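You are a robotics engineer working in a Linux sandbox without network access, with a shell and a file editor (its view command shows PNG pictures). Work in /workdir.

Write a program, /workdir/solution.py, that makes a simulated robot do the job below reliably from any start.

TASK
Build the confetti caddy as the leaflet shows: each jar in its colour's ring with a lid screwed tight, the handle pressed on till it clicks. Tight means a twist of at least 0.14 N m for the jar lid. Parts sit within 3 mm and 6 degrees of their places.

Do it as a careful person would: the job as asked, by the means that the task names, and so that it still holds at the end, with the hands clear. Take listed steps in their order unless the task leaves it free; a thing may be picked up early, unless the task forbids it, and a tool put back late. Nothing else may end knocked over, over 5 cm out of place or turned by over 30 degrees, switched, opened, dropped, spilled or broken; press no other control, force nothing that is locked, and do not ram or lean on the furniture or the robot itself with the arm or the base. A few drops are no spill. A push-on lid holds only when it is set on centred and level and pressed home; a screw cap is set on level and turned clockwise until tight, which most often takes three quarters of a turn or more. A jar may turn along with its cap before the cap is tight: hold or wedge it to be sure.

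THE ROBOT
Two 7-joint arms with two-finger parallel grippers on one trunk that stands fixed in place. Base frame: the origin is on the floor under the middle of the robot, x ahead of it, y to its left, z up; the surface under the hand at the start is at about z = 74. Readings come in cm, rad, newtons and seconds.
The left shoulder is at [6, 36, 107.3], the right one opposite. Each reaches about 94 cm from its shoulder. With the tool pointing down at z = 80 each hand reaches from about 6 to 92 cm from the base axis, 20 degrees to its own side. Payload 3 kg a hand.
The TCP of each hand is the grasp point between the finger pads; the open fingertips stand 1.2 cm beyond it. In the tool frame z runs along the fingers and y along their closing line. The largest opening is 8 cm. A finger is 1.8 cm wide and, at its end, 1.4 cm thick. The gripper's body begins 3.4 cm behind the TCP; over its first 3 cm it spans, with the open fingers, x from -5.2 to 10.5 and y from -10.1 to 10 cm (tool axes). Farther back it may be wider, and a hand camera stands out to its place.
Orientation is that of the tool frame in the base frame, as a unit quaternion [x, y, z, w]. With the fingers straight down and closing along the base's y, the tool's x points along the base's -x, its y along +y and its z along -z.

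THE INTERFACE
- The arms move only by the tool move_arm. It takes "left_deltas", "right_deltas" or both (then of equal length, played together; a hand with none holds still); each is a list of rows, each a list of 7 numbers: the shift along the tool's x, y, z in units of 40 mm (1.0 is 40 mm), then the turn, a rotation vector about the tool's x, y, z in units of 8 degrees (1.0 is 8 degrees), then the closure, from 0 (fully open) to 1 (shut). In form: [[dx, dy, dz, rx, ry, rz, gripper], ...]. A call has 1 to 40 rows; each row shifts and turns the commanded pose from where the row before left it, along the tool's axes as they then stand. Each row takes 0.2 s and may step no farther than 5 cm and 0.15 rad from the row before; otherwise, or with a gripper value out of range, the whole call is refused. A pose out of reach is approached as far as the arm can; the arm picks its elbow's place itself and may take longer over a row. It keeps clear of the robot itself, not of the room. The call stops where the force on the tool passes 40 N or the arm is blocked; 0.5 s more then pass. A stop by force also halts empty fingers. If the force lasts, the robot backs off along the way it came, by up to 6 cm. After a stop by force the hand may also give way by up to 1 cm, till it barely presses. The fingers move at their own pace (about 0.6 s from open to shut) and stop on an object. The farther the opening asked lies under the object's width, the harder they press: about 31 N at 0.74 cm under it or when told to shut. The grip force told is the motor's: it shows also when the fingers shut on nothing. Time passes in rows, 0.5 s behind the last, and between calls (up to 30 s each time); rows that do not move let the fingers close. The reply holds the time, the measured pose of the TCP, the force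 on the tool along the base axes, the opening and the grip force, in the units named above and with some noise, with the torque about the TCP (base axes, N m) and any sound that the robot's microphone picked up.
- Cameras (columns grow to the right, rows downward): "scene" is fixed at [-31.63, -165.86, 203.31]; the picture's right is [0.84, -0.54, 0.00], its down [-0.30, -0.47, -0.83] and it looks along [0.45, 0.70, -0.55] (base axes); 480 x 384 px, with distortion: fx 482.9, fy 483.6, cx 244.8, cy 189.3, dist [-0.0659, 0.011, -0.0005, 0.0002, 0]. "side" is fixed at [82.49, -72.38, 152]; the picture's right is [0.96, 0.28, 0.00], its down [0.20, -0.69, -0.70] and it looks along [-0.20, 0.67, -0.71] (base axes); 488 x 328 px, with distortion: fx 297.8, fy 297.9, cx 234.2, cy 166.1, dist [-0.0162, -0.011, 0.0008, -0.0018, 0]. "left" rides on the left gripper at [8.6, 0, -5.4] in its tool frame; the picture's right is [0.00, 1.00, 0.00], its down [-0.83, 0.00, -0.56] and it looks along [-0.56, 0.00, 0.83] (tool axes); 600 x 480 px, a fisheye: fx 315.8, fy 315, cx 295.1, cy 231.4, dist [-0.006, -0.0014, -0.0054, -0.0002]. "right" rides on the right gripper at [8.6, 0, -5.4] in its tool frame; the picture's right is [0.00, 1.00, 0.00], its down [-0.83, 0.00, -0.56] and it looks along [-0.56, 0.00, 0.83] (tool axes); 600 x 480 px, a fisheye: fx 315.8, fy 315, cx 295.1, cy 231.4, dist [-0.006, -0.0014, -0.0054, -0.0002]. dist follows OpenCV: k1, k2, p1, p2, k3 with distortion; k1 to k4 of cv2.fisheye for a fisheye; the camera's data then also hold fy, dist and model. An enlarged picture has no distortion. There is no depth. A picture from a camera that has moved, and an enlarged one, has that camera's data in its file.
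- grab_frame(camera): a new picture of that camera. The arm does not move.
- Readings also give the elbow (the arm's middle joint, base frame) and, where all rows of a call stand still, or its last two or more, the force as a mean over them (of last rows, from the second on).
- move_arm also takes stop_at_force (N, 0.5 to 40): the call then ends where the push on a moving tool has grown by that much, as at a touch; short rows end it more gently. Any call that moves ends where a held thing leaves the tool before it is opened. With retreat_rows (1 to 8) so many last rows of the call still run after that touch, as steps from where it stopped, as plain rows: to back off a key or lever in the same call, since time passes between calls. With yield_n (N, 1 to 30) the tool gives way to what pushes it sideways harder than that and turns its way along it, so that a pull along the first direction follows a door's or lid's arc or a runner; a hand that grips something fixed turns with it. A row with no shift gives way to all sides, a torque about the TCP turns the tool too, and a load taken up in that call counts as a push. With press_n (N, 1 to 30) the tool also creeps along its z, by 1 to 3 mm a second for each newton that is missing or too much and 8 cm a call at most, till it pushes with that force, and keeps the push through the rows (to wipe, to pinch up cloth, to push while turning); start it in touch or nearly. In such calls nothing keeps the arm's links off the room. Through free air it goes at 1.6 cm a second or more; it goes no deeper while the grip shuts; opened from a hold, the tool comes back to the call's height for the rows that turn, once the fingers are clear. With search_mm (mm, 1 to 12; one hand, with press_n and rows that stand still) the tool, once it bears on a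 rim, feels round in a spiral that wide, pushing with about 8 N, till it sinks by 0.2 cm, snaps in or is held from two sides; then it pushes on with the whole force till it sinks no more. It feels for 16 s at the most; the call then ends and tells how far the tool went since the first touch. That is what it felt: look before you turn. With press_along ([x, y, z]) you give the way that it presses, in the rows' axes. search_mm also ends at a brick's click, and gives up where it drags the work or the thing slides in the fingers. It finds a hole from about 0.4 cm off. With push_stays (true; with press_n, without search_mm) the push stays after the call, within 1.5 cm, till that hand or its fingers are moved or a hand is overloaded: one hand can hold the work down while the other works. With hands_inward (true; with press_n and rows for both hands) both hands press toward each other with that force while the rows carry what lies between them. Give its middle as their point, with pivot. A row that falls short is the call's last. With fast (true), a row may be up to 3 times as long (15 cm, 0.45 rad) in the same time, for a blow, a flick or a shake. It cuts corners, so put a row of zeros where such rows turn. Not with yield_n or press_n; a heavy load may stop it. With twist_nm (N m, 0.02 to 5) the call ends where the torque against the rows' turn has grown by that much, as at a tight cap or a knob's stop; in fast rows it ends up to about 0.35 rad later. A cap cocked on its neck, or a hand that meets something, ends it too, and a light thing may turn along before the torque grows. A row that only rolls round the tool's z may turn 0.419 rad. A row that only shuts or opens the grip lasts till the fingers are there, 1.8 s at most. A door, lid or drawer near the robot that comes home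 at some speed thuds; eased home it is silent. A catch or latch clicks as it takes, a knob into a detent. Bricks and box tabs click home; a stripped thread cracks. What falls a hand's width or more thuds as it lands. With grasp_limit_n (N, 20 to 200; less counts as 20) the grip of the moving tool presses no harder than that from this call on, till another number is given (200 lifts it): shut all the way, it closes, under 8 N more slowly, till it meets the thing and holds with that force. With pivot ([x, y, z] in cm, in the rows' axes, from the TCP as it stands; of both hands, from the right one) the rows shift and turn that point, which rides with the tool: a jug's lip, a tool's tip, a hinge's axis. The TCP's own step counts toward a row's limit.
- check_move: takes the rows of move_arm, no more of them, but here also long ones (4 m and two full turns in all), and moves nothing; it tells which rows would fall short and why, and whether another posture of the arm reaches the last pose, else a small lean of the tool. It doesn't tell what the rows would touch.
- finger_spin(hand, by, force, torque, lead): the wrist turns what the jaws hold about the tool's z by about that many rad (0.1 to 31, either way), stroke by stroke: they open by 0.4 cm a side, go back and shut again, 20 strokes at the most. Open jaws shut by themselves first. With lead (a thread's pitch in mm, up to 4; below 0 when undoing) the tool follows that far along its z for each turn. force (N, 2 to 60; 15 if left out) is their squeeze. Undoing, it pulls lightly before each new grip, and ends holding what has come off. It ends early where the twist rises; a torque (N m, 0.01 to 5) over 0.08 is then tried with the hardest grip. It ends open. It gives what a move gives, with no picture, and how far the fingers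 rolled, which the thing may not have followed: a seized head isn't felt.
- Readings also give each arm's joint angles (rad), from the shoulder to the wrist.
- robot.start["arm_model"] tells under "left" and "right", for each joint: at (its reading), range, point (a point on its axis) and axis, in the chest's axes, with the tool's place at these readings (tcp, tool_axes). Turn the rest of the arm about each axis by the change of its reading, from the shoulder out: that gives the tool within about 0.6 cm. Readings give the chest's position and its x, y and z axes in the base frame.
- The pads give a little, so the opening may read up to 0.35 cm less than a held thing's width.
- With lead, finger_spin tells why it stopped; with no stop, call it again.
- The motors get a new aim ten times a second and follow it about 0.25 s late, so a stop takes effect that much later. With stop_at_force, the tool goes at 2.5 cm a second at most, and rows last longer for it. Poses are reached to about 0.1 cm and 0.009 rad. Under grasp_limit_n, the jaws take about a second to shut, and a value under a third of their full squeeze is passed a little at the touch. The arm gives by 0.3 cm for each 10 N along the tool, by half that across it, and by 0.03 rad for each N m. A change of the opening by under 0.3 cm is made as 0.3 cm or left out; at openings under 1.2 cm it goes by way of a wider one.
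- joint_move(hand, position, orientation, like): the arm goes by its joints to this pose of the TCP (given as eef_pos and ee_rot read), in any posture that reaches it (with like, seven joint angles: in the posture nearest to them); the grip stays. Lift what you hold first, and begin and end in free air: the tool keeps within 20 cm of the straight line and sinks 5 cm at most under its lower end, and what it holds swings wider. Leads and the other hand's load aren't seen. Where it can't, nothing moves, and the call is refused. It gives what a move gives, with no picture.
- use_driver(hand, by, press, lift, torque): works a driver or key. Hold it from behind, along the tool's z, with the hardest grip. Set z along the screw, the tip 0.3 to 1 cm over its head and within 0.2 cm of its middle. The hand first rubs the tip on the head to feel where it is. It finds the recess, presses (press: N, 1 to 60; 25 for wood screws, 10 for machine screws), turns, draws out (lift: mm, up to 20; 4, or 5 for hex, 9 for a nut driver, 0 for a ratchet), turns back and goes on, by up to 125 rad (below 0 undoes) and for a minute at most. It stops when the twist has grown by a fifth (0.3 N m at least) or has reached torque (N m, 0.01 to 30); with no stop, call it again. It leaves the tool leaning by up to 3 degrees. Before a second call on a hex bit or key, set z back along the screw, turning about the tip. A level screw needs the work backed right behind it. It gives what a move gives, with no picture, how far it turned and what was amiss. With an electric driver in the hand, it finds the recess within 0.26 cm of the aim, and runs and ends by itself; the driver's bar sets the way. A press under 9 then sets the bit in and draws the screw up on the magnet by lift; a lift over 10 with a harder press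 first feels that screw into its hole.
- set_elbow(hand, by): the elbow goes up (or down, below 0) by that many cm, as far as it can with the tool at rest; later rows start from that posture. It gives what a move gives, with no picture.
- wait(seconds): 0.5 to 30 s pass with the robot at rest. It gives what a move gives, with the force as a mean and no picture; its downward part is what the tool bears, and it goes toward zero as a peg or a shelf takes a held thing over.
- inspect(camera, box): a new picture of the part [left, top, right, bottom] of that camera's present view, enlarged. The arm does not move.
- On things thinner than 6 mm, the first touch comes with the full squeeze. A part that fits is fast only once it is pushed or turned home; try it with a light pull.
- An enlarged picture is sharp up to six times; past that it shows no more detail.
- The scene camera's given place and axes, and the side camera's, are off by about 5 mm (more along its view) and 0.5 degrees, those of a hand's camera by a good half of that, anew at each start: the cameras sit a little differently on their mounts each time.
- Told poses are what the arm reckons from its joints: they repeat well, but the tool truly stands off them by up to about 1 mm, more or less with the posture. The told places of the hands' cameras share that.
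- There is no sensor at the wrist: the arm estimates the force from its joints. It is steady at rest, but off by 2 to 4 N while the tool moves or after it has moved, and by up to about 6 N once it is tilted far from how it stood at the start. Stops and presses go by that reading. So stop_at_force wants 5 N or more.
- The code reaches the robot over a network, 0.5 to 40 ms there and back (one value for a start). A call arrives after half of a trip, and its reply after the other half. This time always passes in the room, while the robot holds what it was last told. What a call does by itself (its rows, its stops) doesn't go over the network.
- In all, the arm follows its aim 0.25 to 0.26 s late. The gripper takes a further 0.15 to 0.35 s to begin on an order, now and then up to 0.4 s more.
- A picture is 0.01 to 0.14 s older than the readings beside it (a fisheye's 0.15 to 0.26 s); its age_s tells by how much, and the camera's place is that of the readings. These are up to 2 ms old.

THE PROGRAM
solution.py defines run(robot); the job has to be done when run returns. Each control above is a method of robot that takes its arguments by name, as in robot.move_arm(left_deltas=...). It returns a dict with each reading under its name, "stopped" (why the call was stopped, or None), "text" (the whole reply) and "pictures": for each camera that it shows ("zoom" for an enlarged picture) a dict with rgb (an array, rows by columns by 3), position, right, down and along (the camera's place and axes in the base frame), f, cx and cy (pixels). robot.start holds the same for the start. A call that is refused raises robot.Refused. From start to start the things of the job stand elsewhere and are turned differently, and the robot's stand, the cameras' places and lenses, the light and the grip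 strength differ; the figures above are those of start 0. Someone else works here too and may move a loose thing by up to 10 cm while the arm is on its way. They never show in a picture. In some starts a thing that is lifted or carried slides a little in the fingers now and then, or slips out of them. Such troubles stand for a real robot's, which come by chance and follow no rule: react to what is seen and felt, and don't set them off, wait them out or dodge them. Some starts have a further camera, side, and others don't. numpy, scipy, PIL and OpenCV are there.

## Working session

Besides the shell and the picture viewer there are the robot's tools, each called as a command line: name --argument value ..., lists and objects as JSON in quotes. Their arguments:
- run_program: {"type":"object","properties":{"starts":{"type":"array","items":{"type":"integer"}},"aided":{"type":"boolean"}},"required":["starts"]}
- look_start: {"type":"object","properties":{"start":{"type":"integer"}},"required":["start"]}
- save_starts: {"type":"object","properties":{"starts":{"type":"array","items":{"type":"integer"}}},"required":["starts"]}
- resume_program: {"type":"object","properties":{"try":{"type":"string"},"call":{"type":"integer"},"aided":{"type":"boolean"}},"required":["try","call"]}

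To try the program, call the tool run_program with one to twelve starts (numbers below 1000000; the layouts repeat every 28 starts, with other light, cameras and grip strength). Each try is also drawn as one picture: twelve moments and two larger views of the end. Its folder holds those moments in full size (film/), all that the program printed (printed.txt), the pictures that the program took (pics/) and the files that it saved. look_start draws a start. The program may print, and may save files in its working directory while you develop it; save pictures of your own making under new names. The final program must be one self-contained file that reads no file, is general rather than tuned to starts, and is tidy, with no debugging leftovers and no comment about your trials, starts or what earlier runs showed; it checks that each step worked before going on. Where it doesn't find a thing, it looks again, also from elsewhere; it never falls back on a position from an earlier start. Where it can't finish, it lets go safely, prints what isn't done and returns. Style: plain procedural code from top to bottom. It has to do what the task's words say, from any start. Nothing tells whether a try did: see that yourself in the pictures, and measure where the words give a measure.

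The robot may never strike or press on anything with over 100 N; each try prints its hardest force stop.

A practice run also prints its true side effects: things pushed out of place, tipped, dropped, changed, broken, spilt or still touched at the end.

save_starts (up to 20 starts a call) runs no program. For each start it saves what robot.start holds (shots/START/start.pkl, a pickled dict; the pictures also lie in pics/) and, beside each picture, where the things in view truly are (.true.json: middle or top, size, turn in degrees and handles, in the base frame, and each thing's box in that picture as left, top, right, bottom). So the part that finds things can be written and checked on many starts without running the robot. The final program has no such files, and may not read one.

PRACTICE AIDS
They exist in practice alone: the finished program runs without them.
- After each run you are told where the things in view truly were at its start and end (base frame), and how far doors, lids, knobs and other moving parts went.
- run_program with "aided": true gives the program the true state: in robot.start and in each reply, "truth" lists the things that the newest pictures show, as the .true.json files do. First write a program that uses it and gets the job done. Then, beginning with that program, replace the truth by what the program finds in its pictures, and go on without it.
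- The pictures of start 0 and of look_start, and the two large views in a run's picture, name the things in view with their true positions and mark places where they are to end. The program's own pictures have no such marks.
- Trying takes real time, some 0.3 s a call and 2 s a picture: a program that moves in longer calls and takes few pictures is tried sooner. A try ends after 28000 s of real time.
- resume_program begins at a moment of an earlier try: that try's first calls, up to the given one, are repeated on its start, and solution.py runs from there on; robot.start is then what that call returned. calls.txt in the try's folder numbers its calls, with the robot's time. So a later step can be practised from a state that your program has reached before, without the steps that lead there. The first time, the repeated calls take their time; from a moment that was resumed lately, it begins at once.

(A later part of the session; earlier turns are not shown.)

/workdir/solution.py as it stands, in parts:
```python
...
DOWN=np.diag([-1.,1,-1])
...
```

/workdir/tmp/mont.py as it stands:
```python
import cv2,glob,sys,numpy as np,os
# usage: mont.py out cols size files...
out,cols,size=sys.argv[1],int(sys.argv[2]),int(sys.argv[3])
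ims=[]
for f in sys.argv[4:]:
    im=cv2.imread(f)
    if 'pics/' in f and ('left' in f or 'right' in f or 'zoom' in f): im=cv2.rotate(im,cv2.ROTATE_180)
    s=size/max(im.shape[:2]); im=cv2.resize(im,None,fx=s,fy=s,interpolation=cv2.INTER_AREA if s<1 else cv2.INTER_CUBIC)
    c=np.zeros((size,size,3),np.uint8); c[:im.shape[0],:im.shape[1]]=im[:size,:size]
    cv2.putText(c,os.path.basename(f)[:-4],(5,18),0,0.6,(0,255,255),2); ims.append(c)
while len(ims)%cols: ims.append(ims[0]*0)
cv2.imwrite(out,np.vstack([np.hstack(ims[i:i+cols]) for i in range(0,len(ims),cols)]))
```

View /workdir/tmp/o2.png

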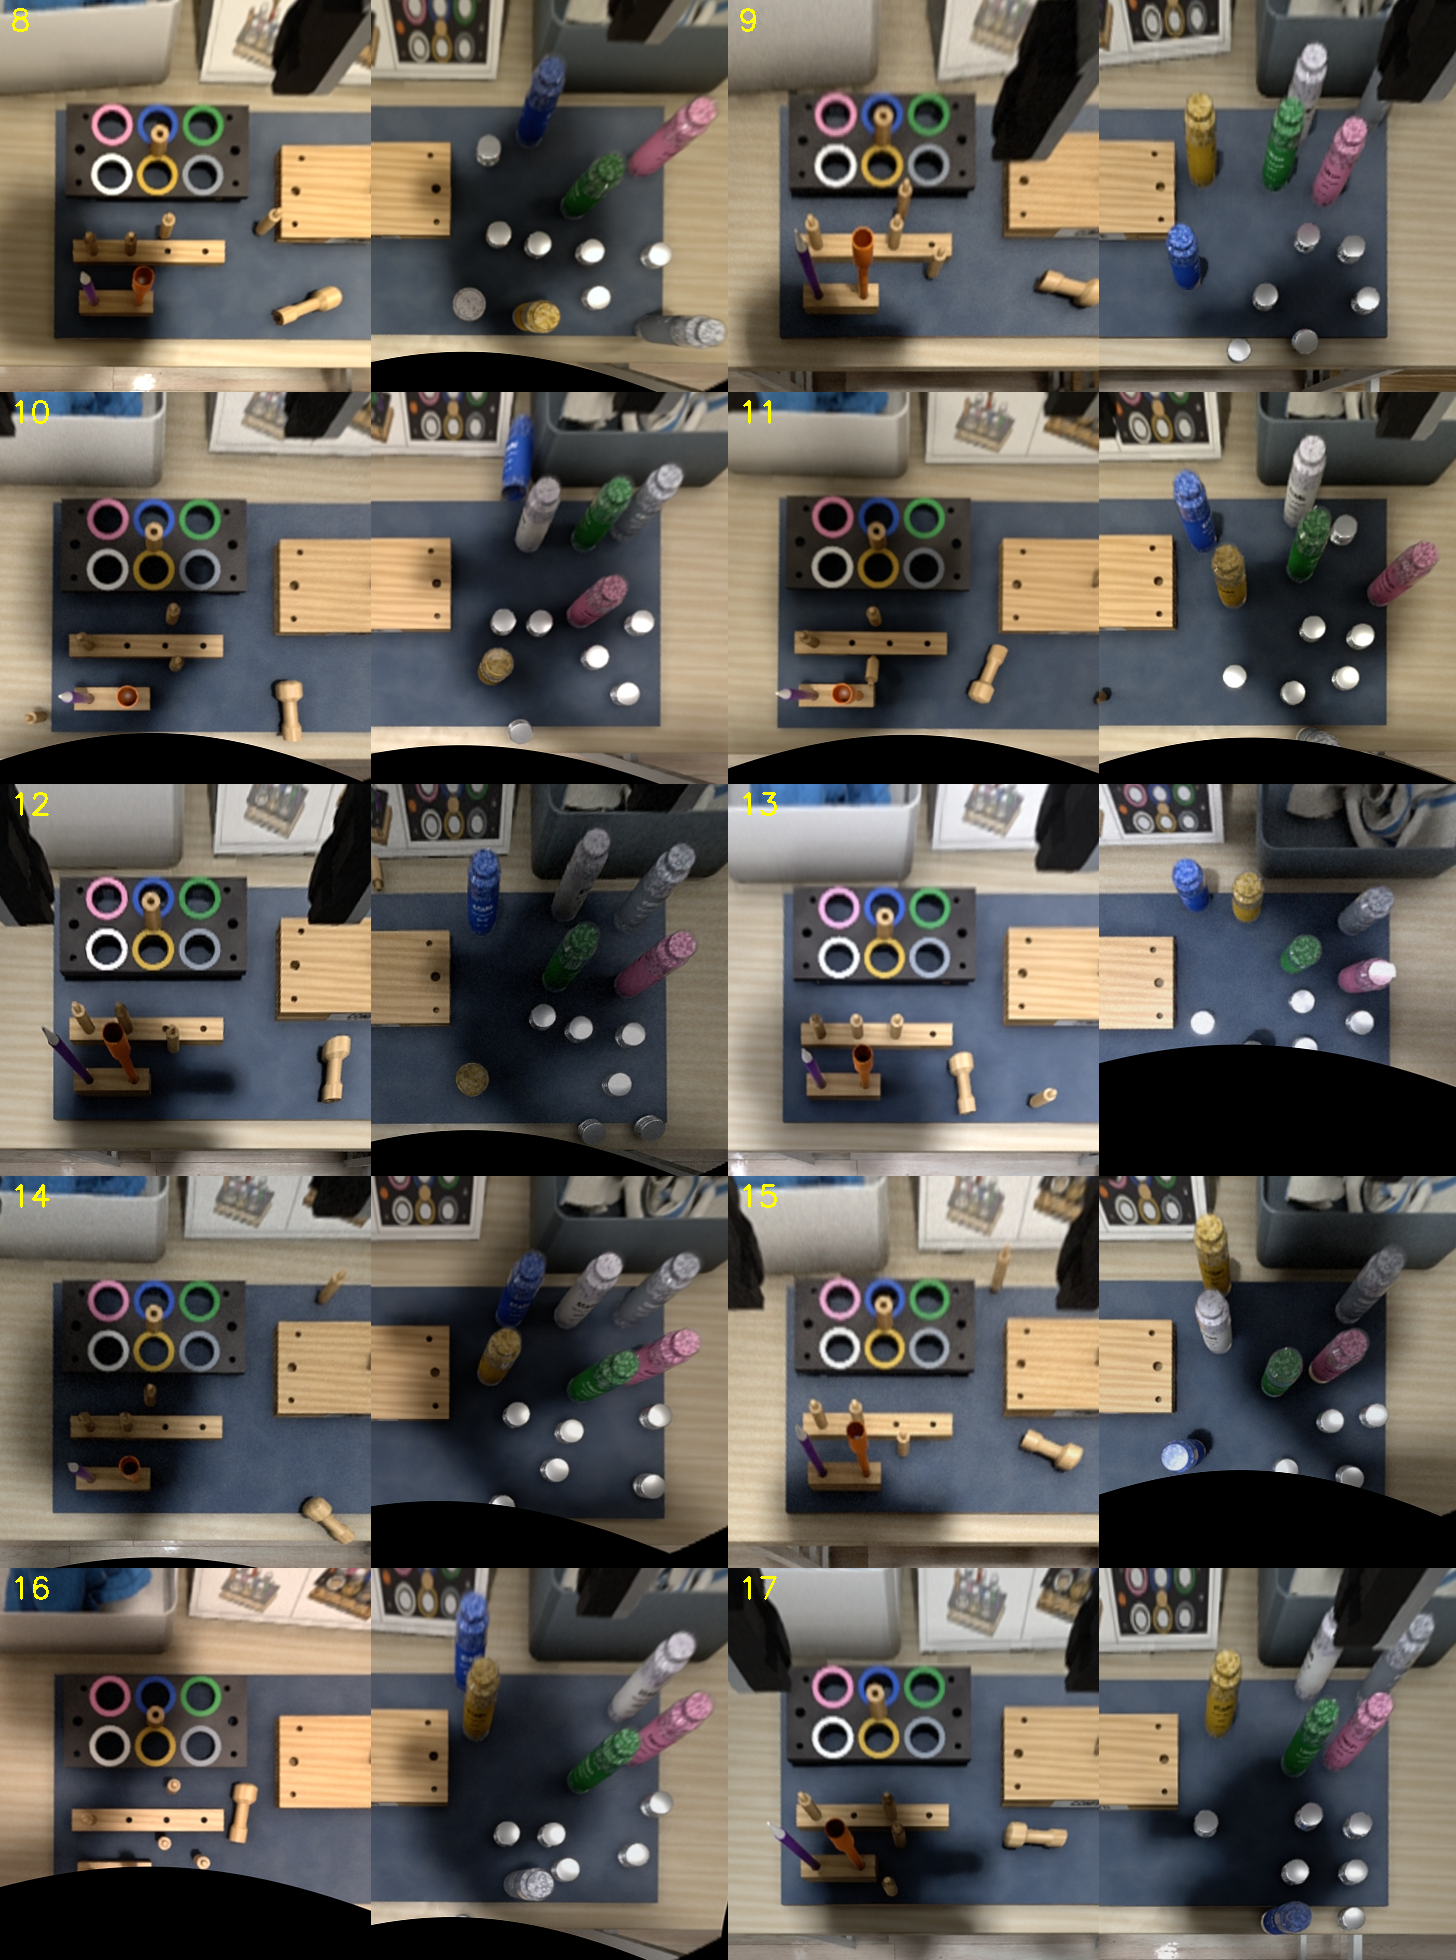

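View /workdir/tmp/o3.png

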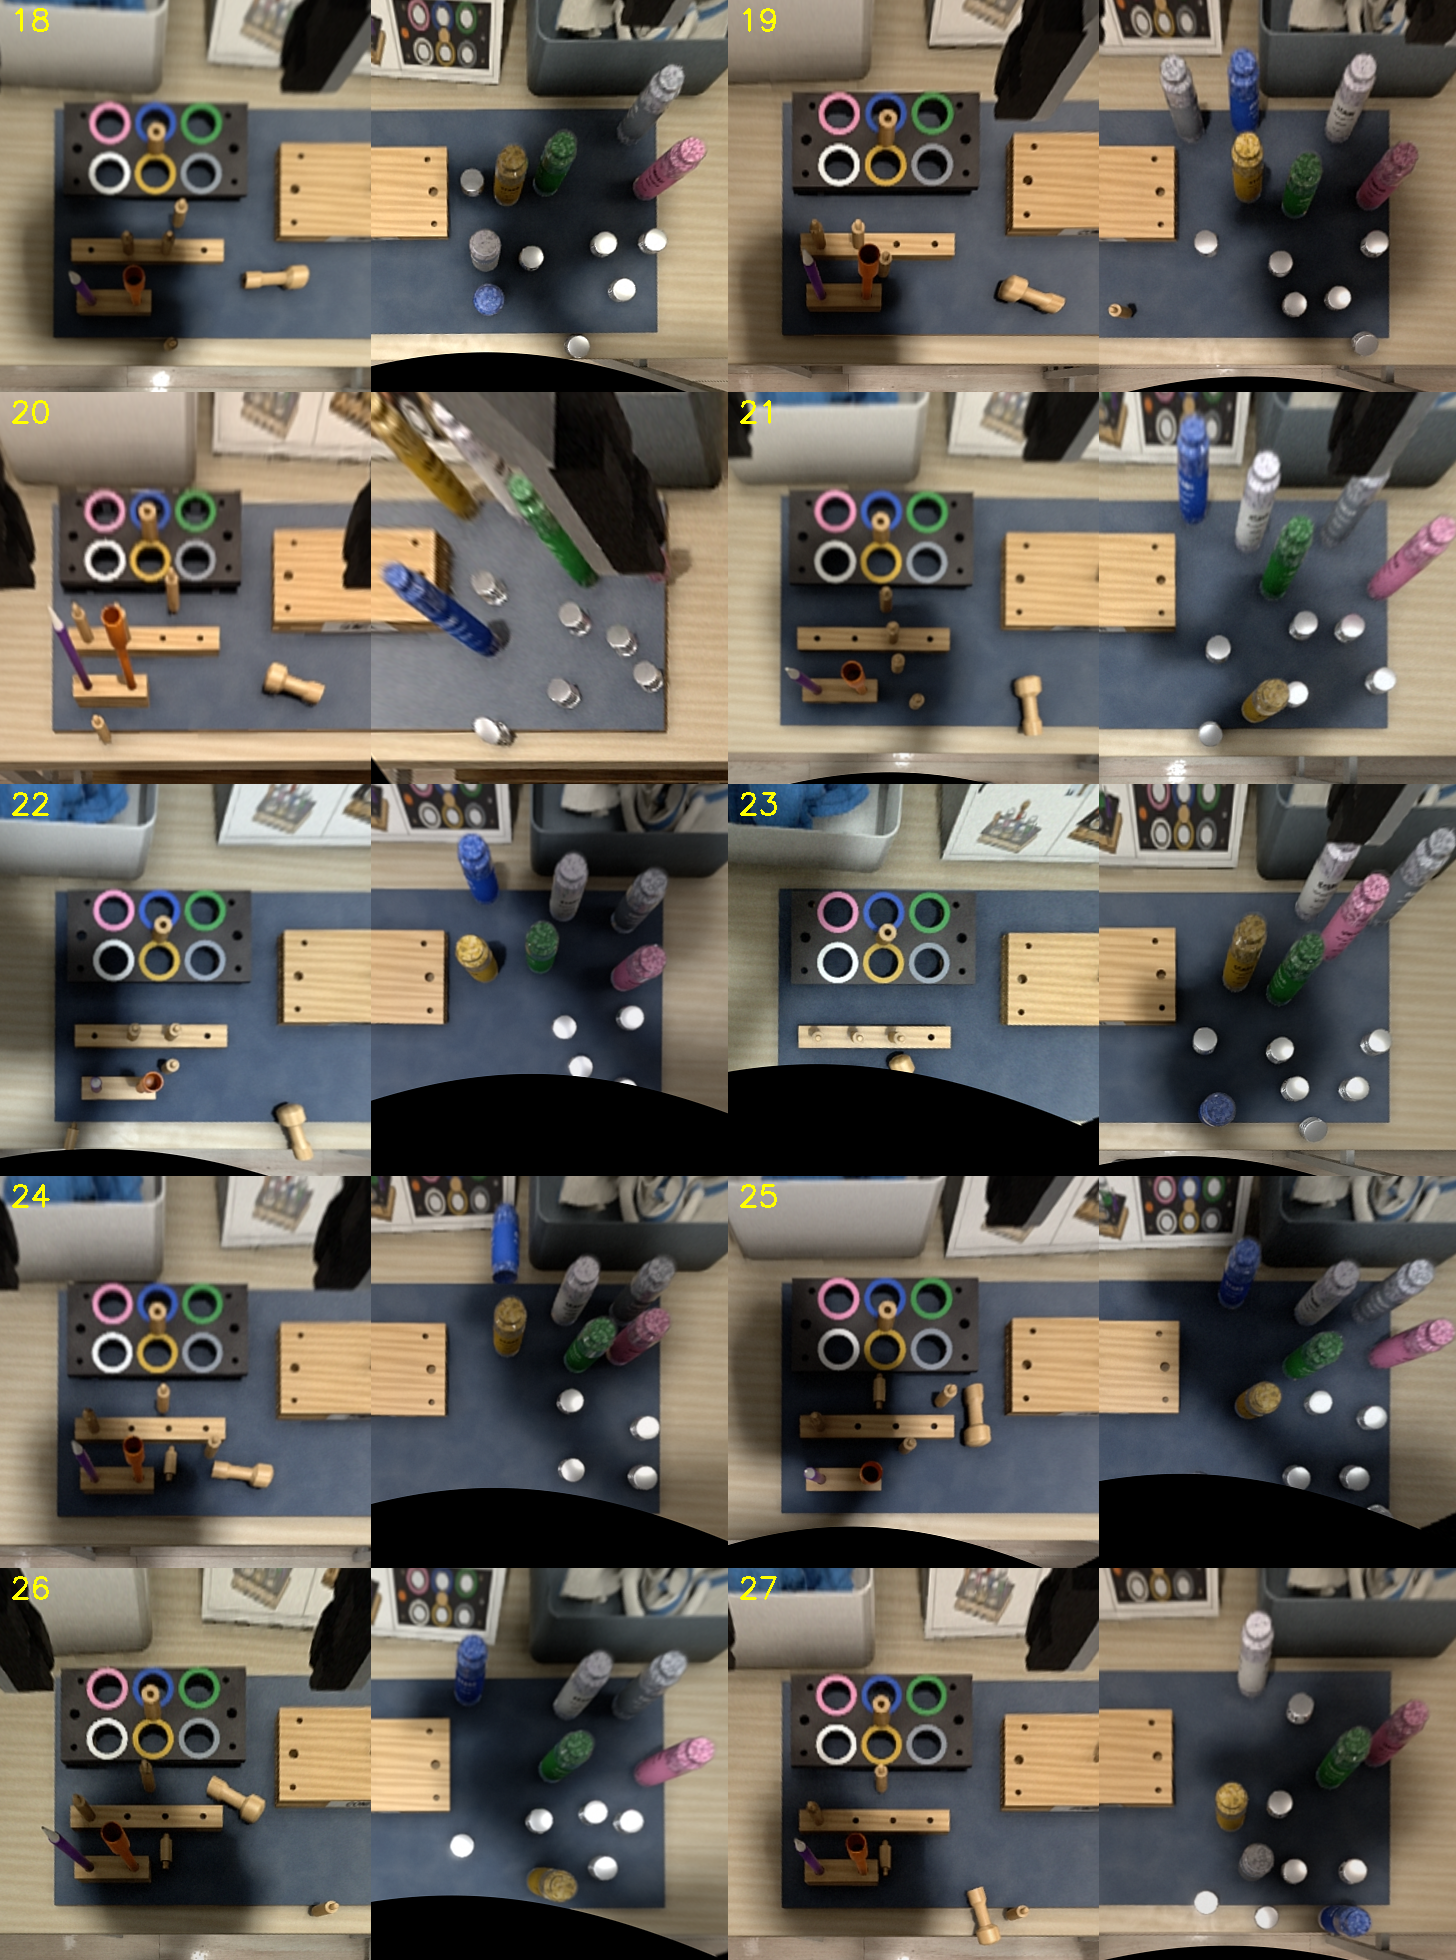

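```bash
cd /workdir; python3 tmp/mont.py tmp/m.png 4 400 runs/006_start0/pics/0{03,04,05,13,18,19,29,30,31,32,33,37,38,39,40,25}_zoom.png; cat exp/e8.py; cat exp/e7.py | head -60
```

```text
def yaw(h):
    R=pose(h)[1]; return round(float(np.degrees(np.arctan2(-R[1,0],-R[0,0]))),1)
def st(h):
    r=S['robot'].grab_frame(camera='side')['truth']
    j=[t for t in r if 'green' in t['name']][0]; l=[t for t in r if 'lid' in t['name']][1]
    return f"hand {yaw(h)} jar {j['yaw']} {l['centre']} rel {(j['yaw']-l['yaw'])%360}"
def run(robot):
    begin(robot); t0=time.time(); h='right'; G['left']=0
    grip(h,4.4); A=np.array([67.3,4.5])
    go(h,[*A,86.05],ori(40)); go(h,[*A,86.05],ori(170))
    def turn(deg,n,rows,**kw):
        p,R=pose(h); e=np.array([*(A-p[:2]),0])*(.7 if n else 0); rs=[]
        for i in range(rows):
            rs.append([*(R.T@e/4*(i==0)),0,0,deg/8/rows,G[h]])
        if n: kw['press_n']=n
        return note(robot.move_arm(right_deltas=[[float(x) for x in r] for r in rs],**kw))
    def sample(tag,n,N,d=2.):
        T=np.array([[r['right_wrist_torque'][2],r['left_wrist_torque'][2],r['right_ft_force'][2]] for r in [turn(d,n,1) for i in range(N)]])
        print(tag,n,'mean',np.round(T.mean(0),3).tolist(),'se',np.round(T.std(0)/N**.5,3).tolist(),st(h))
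    sample('free',0,25,1.); go(h,[*A,86.05],ori(195))
    grip(h,0); turn(100,6,10); print(st(h))
    turn(30,8,6); print(st(h))
    for n in (8,15,22,30):
        turn(0,n,3); turn(0,n,3); turn(12,n,6); print(st(h)); sample('press',n,20 if n in (15,30) else 4,1.5)
    grip(h,4.4); go(h,[*A,86.05],ori(20));go(h,[*A,86.0],ori(160)); grip(h,0,grasp_limit_n=20)
    go(h,pose(h)[0]+[0,0,1],step=.5); go(h,pose(h)[0]+[0,0,12]); go(h,[58,0,102])
    j=fresh('green')[0]; print(j); c=np.array(j[0])-[0,0,1.5]
    R=ori(-70,70); grip('left',8)
    go('left',c-R[:,2]*12,R); go('left',c-R[:,2]*4); go('left',c,step=1); grip('left',0,'l'); print(st(h),S['r']['right_grasp_force'])
    turn(20,0,10); sample('held20',0,25)
    grip(h,0,'r',grasp_limit_n=200); turn(20,0,10); sample('held31',0,25)
    print('real',time.time()-t0)
def yaw(h):
    R=pose(h)[1]; return round(float(np.degrees(np.arctan2(-R[1,0],-R[0,0]))),1)
def st(h):
    r=S['robot'].grab_frame(camera='side')['truth']
    j=[t for t in r if 'green' in t['name']][0]; l=[t for t in r if 'lid' in t['name']][1]
    return f"hand {yaw(h)} jar {j['yaw']} {l['centre']} rel {(j['yaw']-l['yaw'])%360}"
def run(robot):
    begin(robot); t0=time.time(); h='right'
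    go(h,pose(h)[0]+[0,0,1],step=.5); go(h,pose(h)[0]+[0,0,12]); go(h,[58,0,102],ori(60)); go(h,[58,0,102],ori(160)); 
    j=fresh('green')[0]; print(j); c=np.array(j[0])-[0,0,1.5]
    R=ori(-70,70)
    go('left',c-R[:,2]*12,R,tag='l'); go('left',c-R[:,2]*4,tag='l'); go('left',c,step=1,tag='l'); grip('left',0,'l'); print(st(h))
    def turn(deg,rows,**kw):
        return note(robot.move_arm(right_deltas=[[0,0,0,0,0,deg/8/rows,1]]*rows,**kw))
    r=turn(88,8); print(st(h))
    for th in (.15,.2,.25,.3,.3,.35,.4,.4,.45,.5,.5,.6,.6,.7,.8,.9):
        y=yaw(h); r=turn(20,20,twist_nm=th); print(th,bool(r['stopped']),round(yaw(h)-y,1),r['right_wrist_torque'][2],r['left_wrist_torque'][2],st(h),[l for l in r['text'].split('\n') if 'sound' in l or 'crack' in l])
    print('real',time.time()-t0)
```

View /workdir/tmp/m.png

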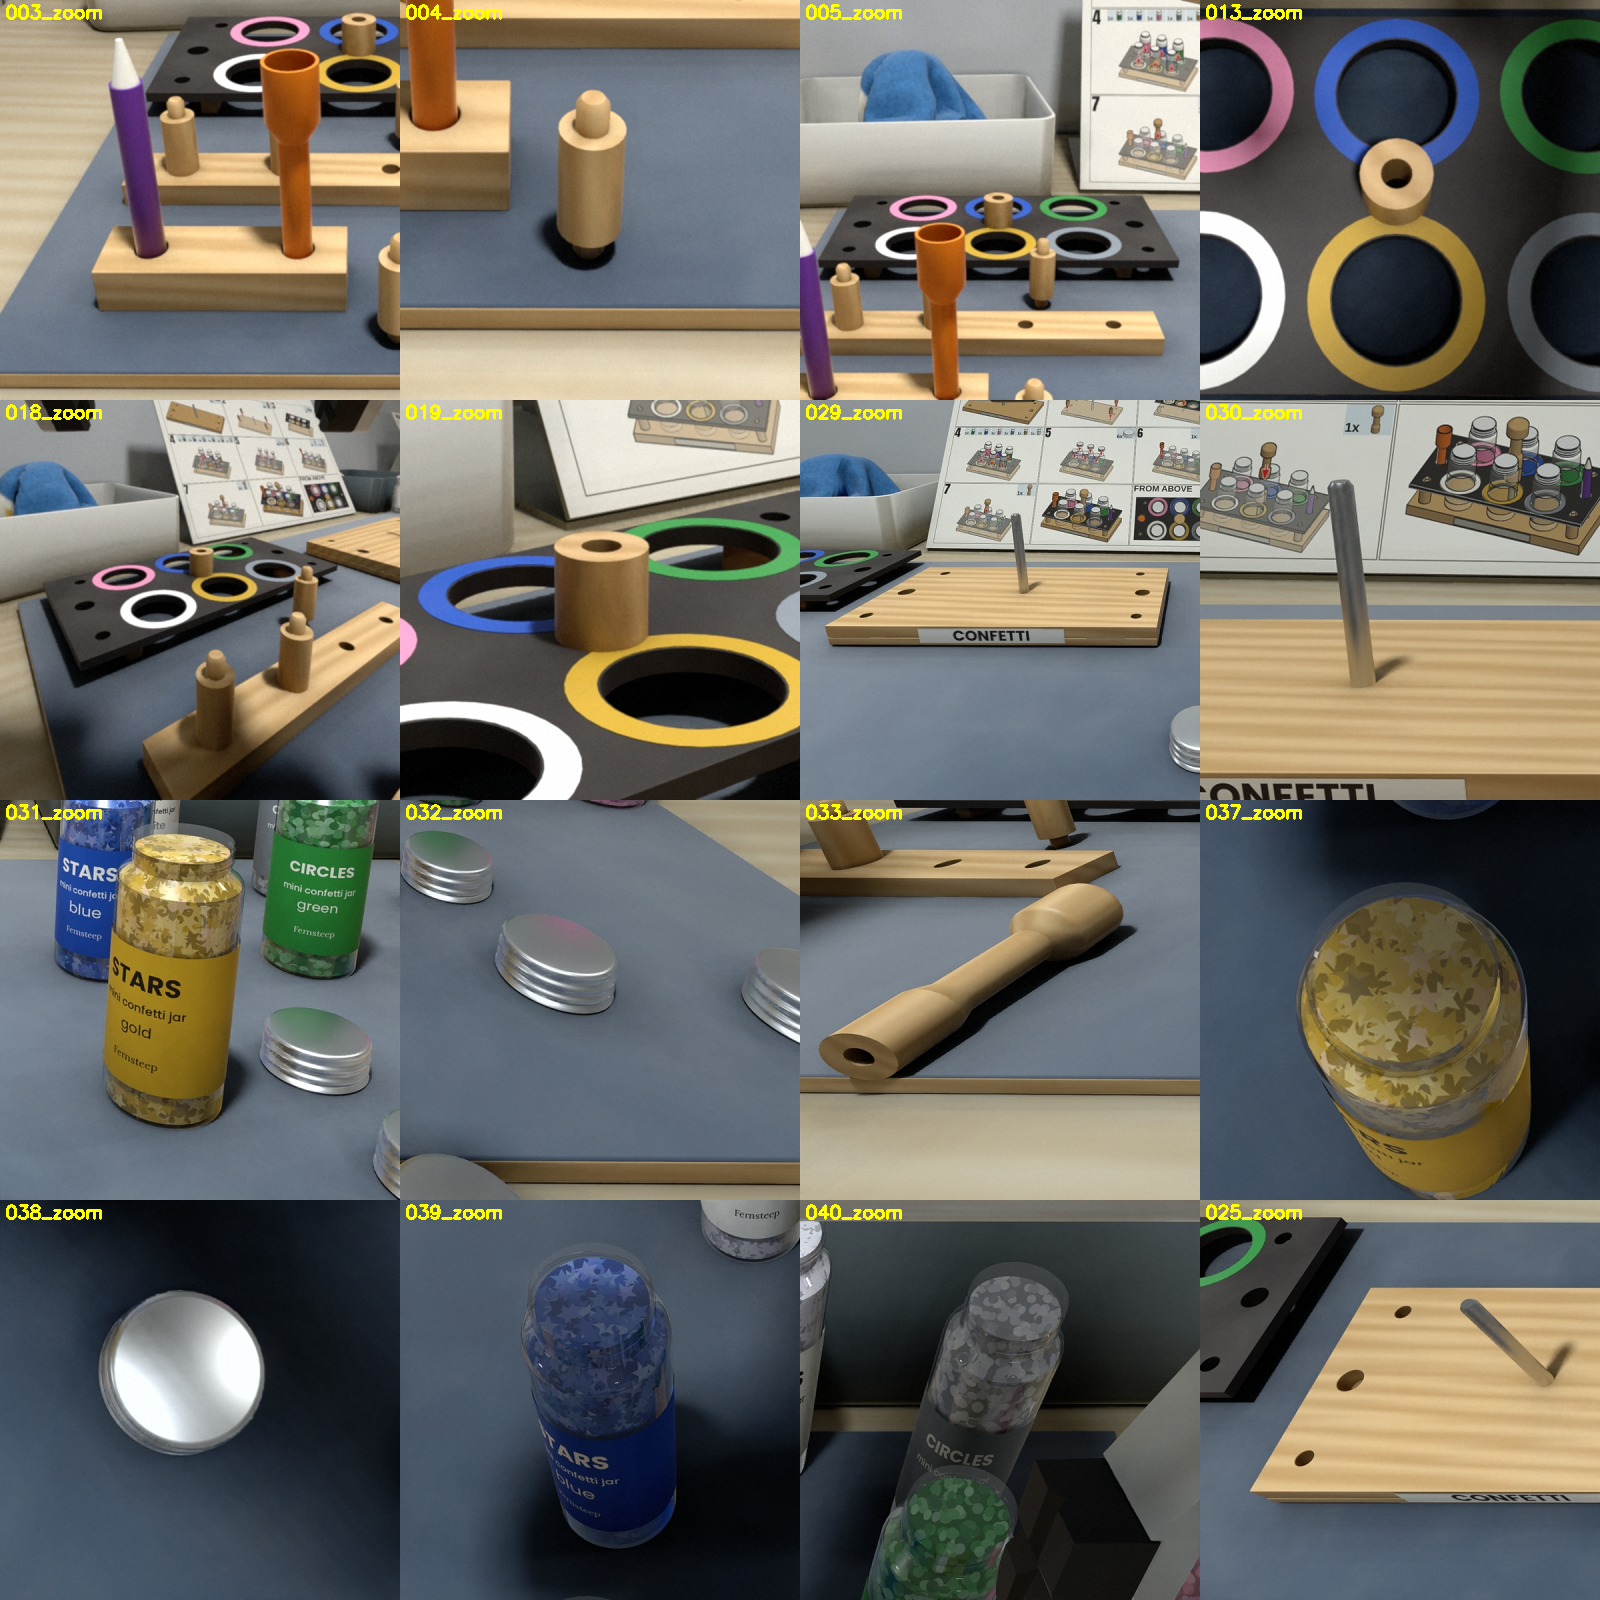

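```bash
cd /workdir
mkdir -p src; cat > exp/core.py <<'E'
import numpy as np, cv2, time, json
from scipy.spatial.transform import Rotation
np.set_printoptions(precision=2,suppress=True,linewidth=200)
UP=np.array([0.,0,1]); DOWN=np.diag([-1.,1,-1]); HANDS=('left','right'); SIDE={'left':1,'right':-1}
S={'grip':{'left':0.,'right':0.}}
def turn(v): return Rotation.from_rotvec(v).as_matrix()
def unit(v): return v/(np.linalg.norm(v,axis=-1,keepdims=True)+1e-12)
def note(r):
    if 'left_eef_pos' in r: S['r']=r
    return r
def pose(h):
    r=S['r']; return np.array(r[h+'_eef_pos'],float),Rotation.from_quat(r[h+'_ee_rot']).as_matrix()
def tool(yaw,tilt=0,toward=None):
    yaw=np.radians(yaw); a=yaw if toward is None else np.radians(toward)
    return turn(np.radians(tilt)*np.array([np.sin(a),-np.cos(a),0]))@turn(UP*yaw)@DOWN
def shoulder(h): return np.array([6,36*SIDE[h],107.3])
def arm(h,p,R):
    z=R[:,2]; F=p-20.7*z; d=unit(F-shoulder(h)); u=-unit(d-(d@z)*z)
    for _ in range(8):
        d=F+8.8*u-shoulder(h); L=np.linalg.norm(d); d=d/L; n=unit(UP-d[2]*d)
        b=np.arccos(np.clip((L*L+39.28**2-32.66**2)/(2*L*39.28),-1,1))+.211
        a=np.cos(b)*d-np.sin(b)*n; u=unit(u-unit(a-(a@z)*z))
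    q7=-SIDE[h]*np.arctan2(np.cross(u,R[:,0])@z,u@R[:,0])
    q7=(q7+.785+np.pi)%(2*np.pi)-np.pi-.785
    return L,np.arccos(a@z),q7,u,a
def split(h,p,R):
    z=R[:,2]; s=unit(np.cross(-UP,z))*np.arccos(np.clip(-z[2],-1,1)); Y=turn(-s)@R
    az=np.arctan2(*(p-shoulder(h))[1::-1])-SIDE[h]*np.pi/4
    return s,(np.arctan2(-Y[1,0],-Y[0,0])-az+np.pi)%(2*np.pi)-np.pi+az
def line(h,a,b,step=4.5):
    (p0,R0),(p1,R1)=a,b; s0,y0=split(h,p0,R0); s1,y1=split(h,p1,R1)
    n=int(np.ceil(max(np.linalg.norm(p1-p0)/step,np.hypot(np.linalg.norm(s1-s0),y1-y0)/.13,.01)))
    return [(p0+(p1-p0)*t,turn(s0+(s1-s0)*t)@turn(UP*(y0+(y1-y0)*t))@DOWN) for t in np.arange(1,n+1)/n]
def rows(h,path,start=None):
    p,R=start or pose(h); out=[]
    for q,Q in path:
        out.append([*map(float,R.T@(q-p)/4),*map(float,np.degrees(Rotation.from_matrix(R.T@Q).as_rotvec())/8),S['grip'][h]]); p,R=q,Q
    return out
def extra(r): return [l for l in r['text'].split('\n') if not l.startswith(('stopped','left_','right_','chest','time'))]
def brief(r,h,tag=''):
    print(tag,'t',r['time'],r[h+'_eef_pos'],'F',r[h+'_ft_force'],'T',r[h+'_wrist_torque'],'w',r[h+'_gripper_width'],r[h+'_grasp_force'],(r['stopped'] or '')[:150],extra(r))
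def go(step=4.5,tag=None,opts={},**goals):
    paths={}
    for h,gs in goals.items():
        gs=gs if isinstance(gs,list) else [gs]; a=pose(h); paths[h]=[]
        for p,R in gs:
            b=(np.array(p,float),a[1] if R is None else R); paths[h]+=line(h,a,b,step); a=b
    n=max(map(len,paths.values()))+(0 if opts else 1)
    rs={h:rows(h,P+[P[-1]]*(n-len(P))) for h,P in paths.items()}
    for i in range(0,n,40):
        r=note(S['robot'].move_arm(**{h+'_deltas':x[i:i+40] for h,x in rs.items()},**opts))
        if r['stopped']: break
    for h in goals:
        if tag or r['stopped'] or np.linalg.norm(pose(h)[0]-paths[h][-1][0])>.3: brief(r,h,f'{tag} {h} -> {paths[h][-1][0]}')
    return r
def grip(h,w,tag=None,**kw):
    S['grip'][h]=float(np.clip(1-w/8,0,1))
    r=note(S['robot'].move_arm(**{h+'_deltas':[[0,0,0,0,0,0,S['grip'][h]]]},**kw))
    if tag: brief(r,h,tag)
    return r
def zoom(h,P,rad):
    p,R=pose(h); a=np.radians(34.2); d=R.T@(np.array(P)-p)-[8.6,0,-5.4]
    x,y,z=d[1],d@[-np.cos(a),0,-np.sin(a)],d@[-np.sin(a),0,np.cos(a)]; r=np.hypot(x,y)+1e-9; t=np.arctan2(r,z)
    u,v=295+316*t*x/r,231+316*t*y/r; s=min(235,max(50,316*np.arctan(rad/np.linalg.norm(d))))
    u=np.clip(u,s,600-s); v=np.clip(v,s,480-s)
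    return S['robot'].inspect(camera=h,box=[int(u-s),int(v-s),int(u+s),int(v+s)])
def begin(robot):
    S['robot']=robot; S['r']=robot.start
    for h in HANDS:
        S['grip'][h]=1. if robot.start[h+'_grasp_force']>5 else float(np.clip(1-robot.start[h+'_gripper_width']/8,0,1))
E
cat > exp/s1.py <<'E'
def run(robot):
    begin(robot); t0=time.time(); log=[]
    pl=[t for t in robot.start['truth'] if t['name']=='well plate'][0]['centre']
    B=np.array([pl[0]-5.5,pl[1]-29.3,0])
    def rec(h,kind):
        p,R=pose(h); m=arm(h,p,R); q=S['r'][h+'_joint angles']
        log.append(dict(hand=h,kind=kind,p=p.tolist(),R=R.tolist(),q=q,elbow=S['r'][h+'_elbow']))
        if kind=='cal': print(h,p,q,np.round(m[:3],2))
    def shot(h): robot.grab_frame(camera=h); rec(h,'wide')
    for dx,dy in [(-19,40),(-19,17),(-3,17),(-3,40)]:
        go(**{h:(B+[dx,dy*SIDE[h],97],tool(0)) for h in HANDS})
        for h in HANDS: shot(h)
    for h in HANDS:
        o='left' if h=='right' else 'right'; s=SIDE[h]
        for k,(yaw,tilt,back,z) in enumerate([(-90*s,10,2,99),(-20*s,25,16,94),(50*s,0,4,99)]):
            R=tool(yaw,tilt,-25*s); p=B+[0,0,z]-back*np.array([np.cos(np.radians(yaw)),np.sin(np.radians(yaw)),0])
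            while arm(h,p,R)[0]>70: p[:2]+=unit(shoulder(h)-p)[:2]
            go(**{h:(p,R)},**({o:([45,40*SIDE[o],102],tool(0))} if k==0 else {}))
            zoom(h,B+[0,0,76.6],14); rec(h,'cal'); shot(h)
    json.dump(dict(log=log,truth=robot.start['truth']),open('log.json','w'))
    print('real',time.time()-t0,'sim',S['r']['time'])
E
cat exp/core.py exp/s1.py > solution.py
```

```text
(no output)
```

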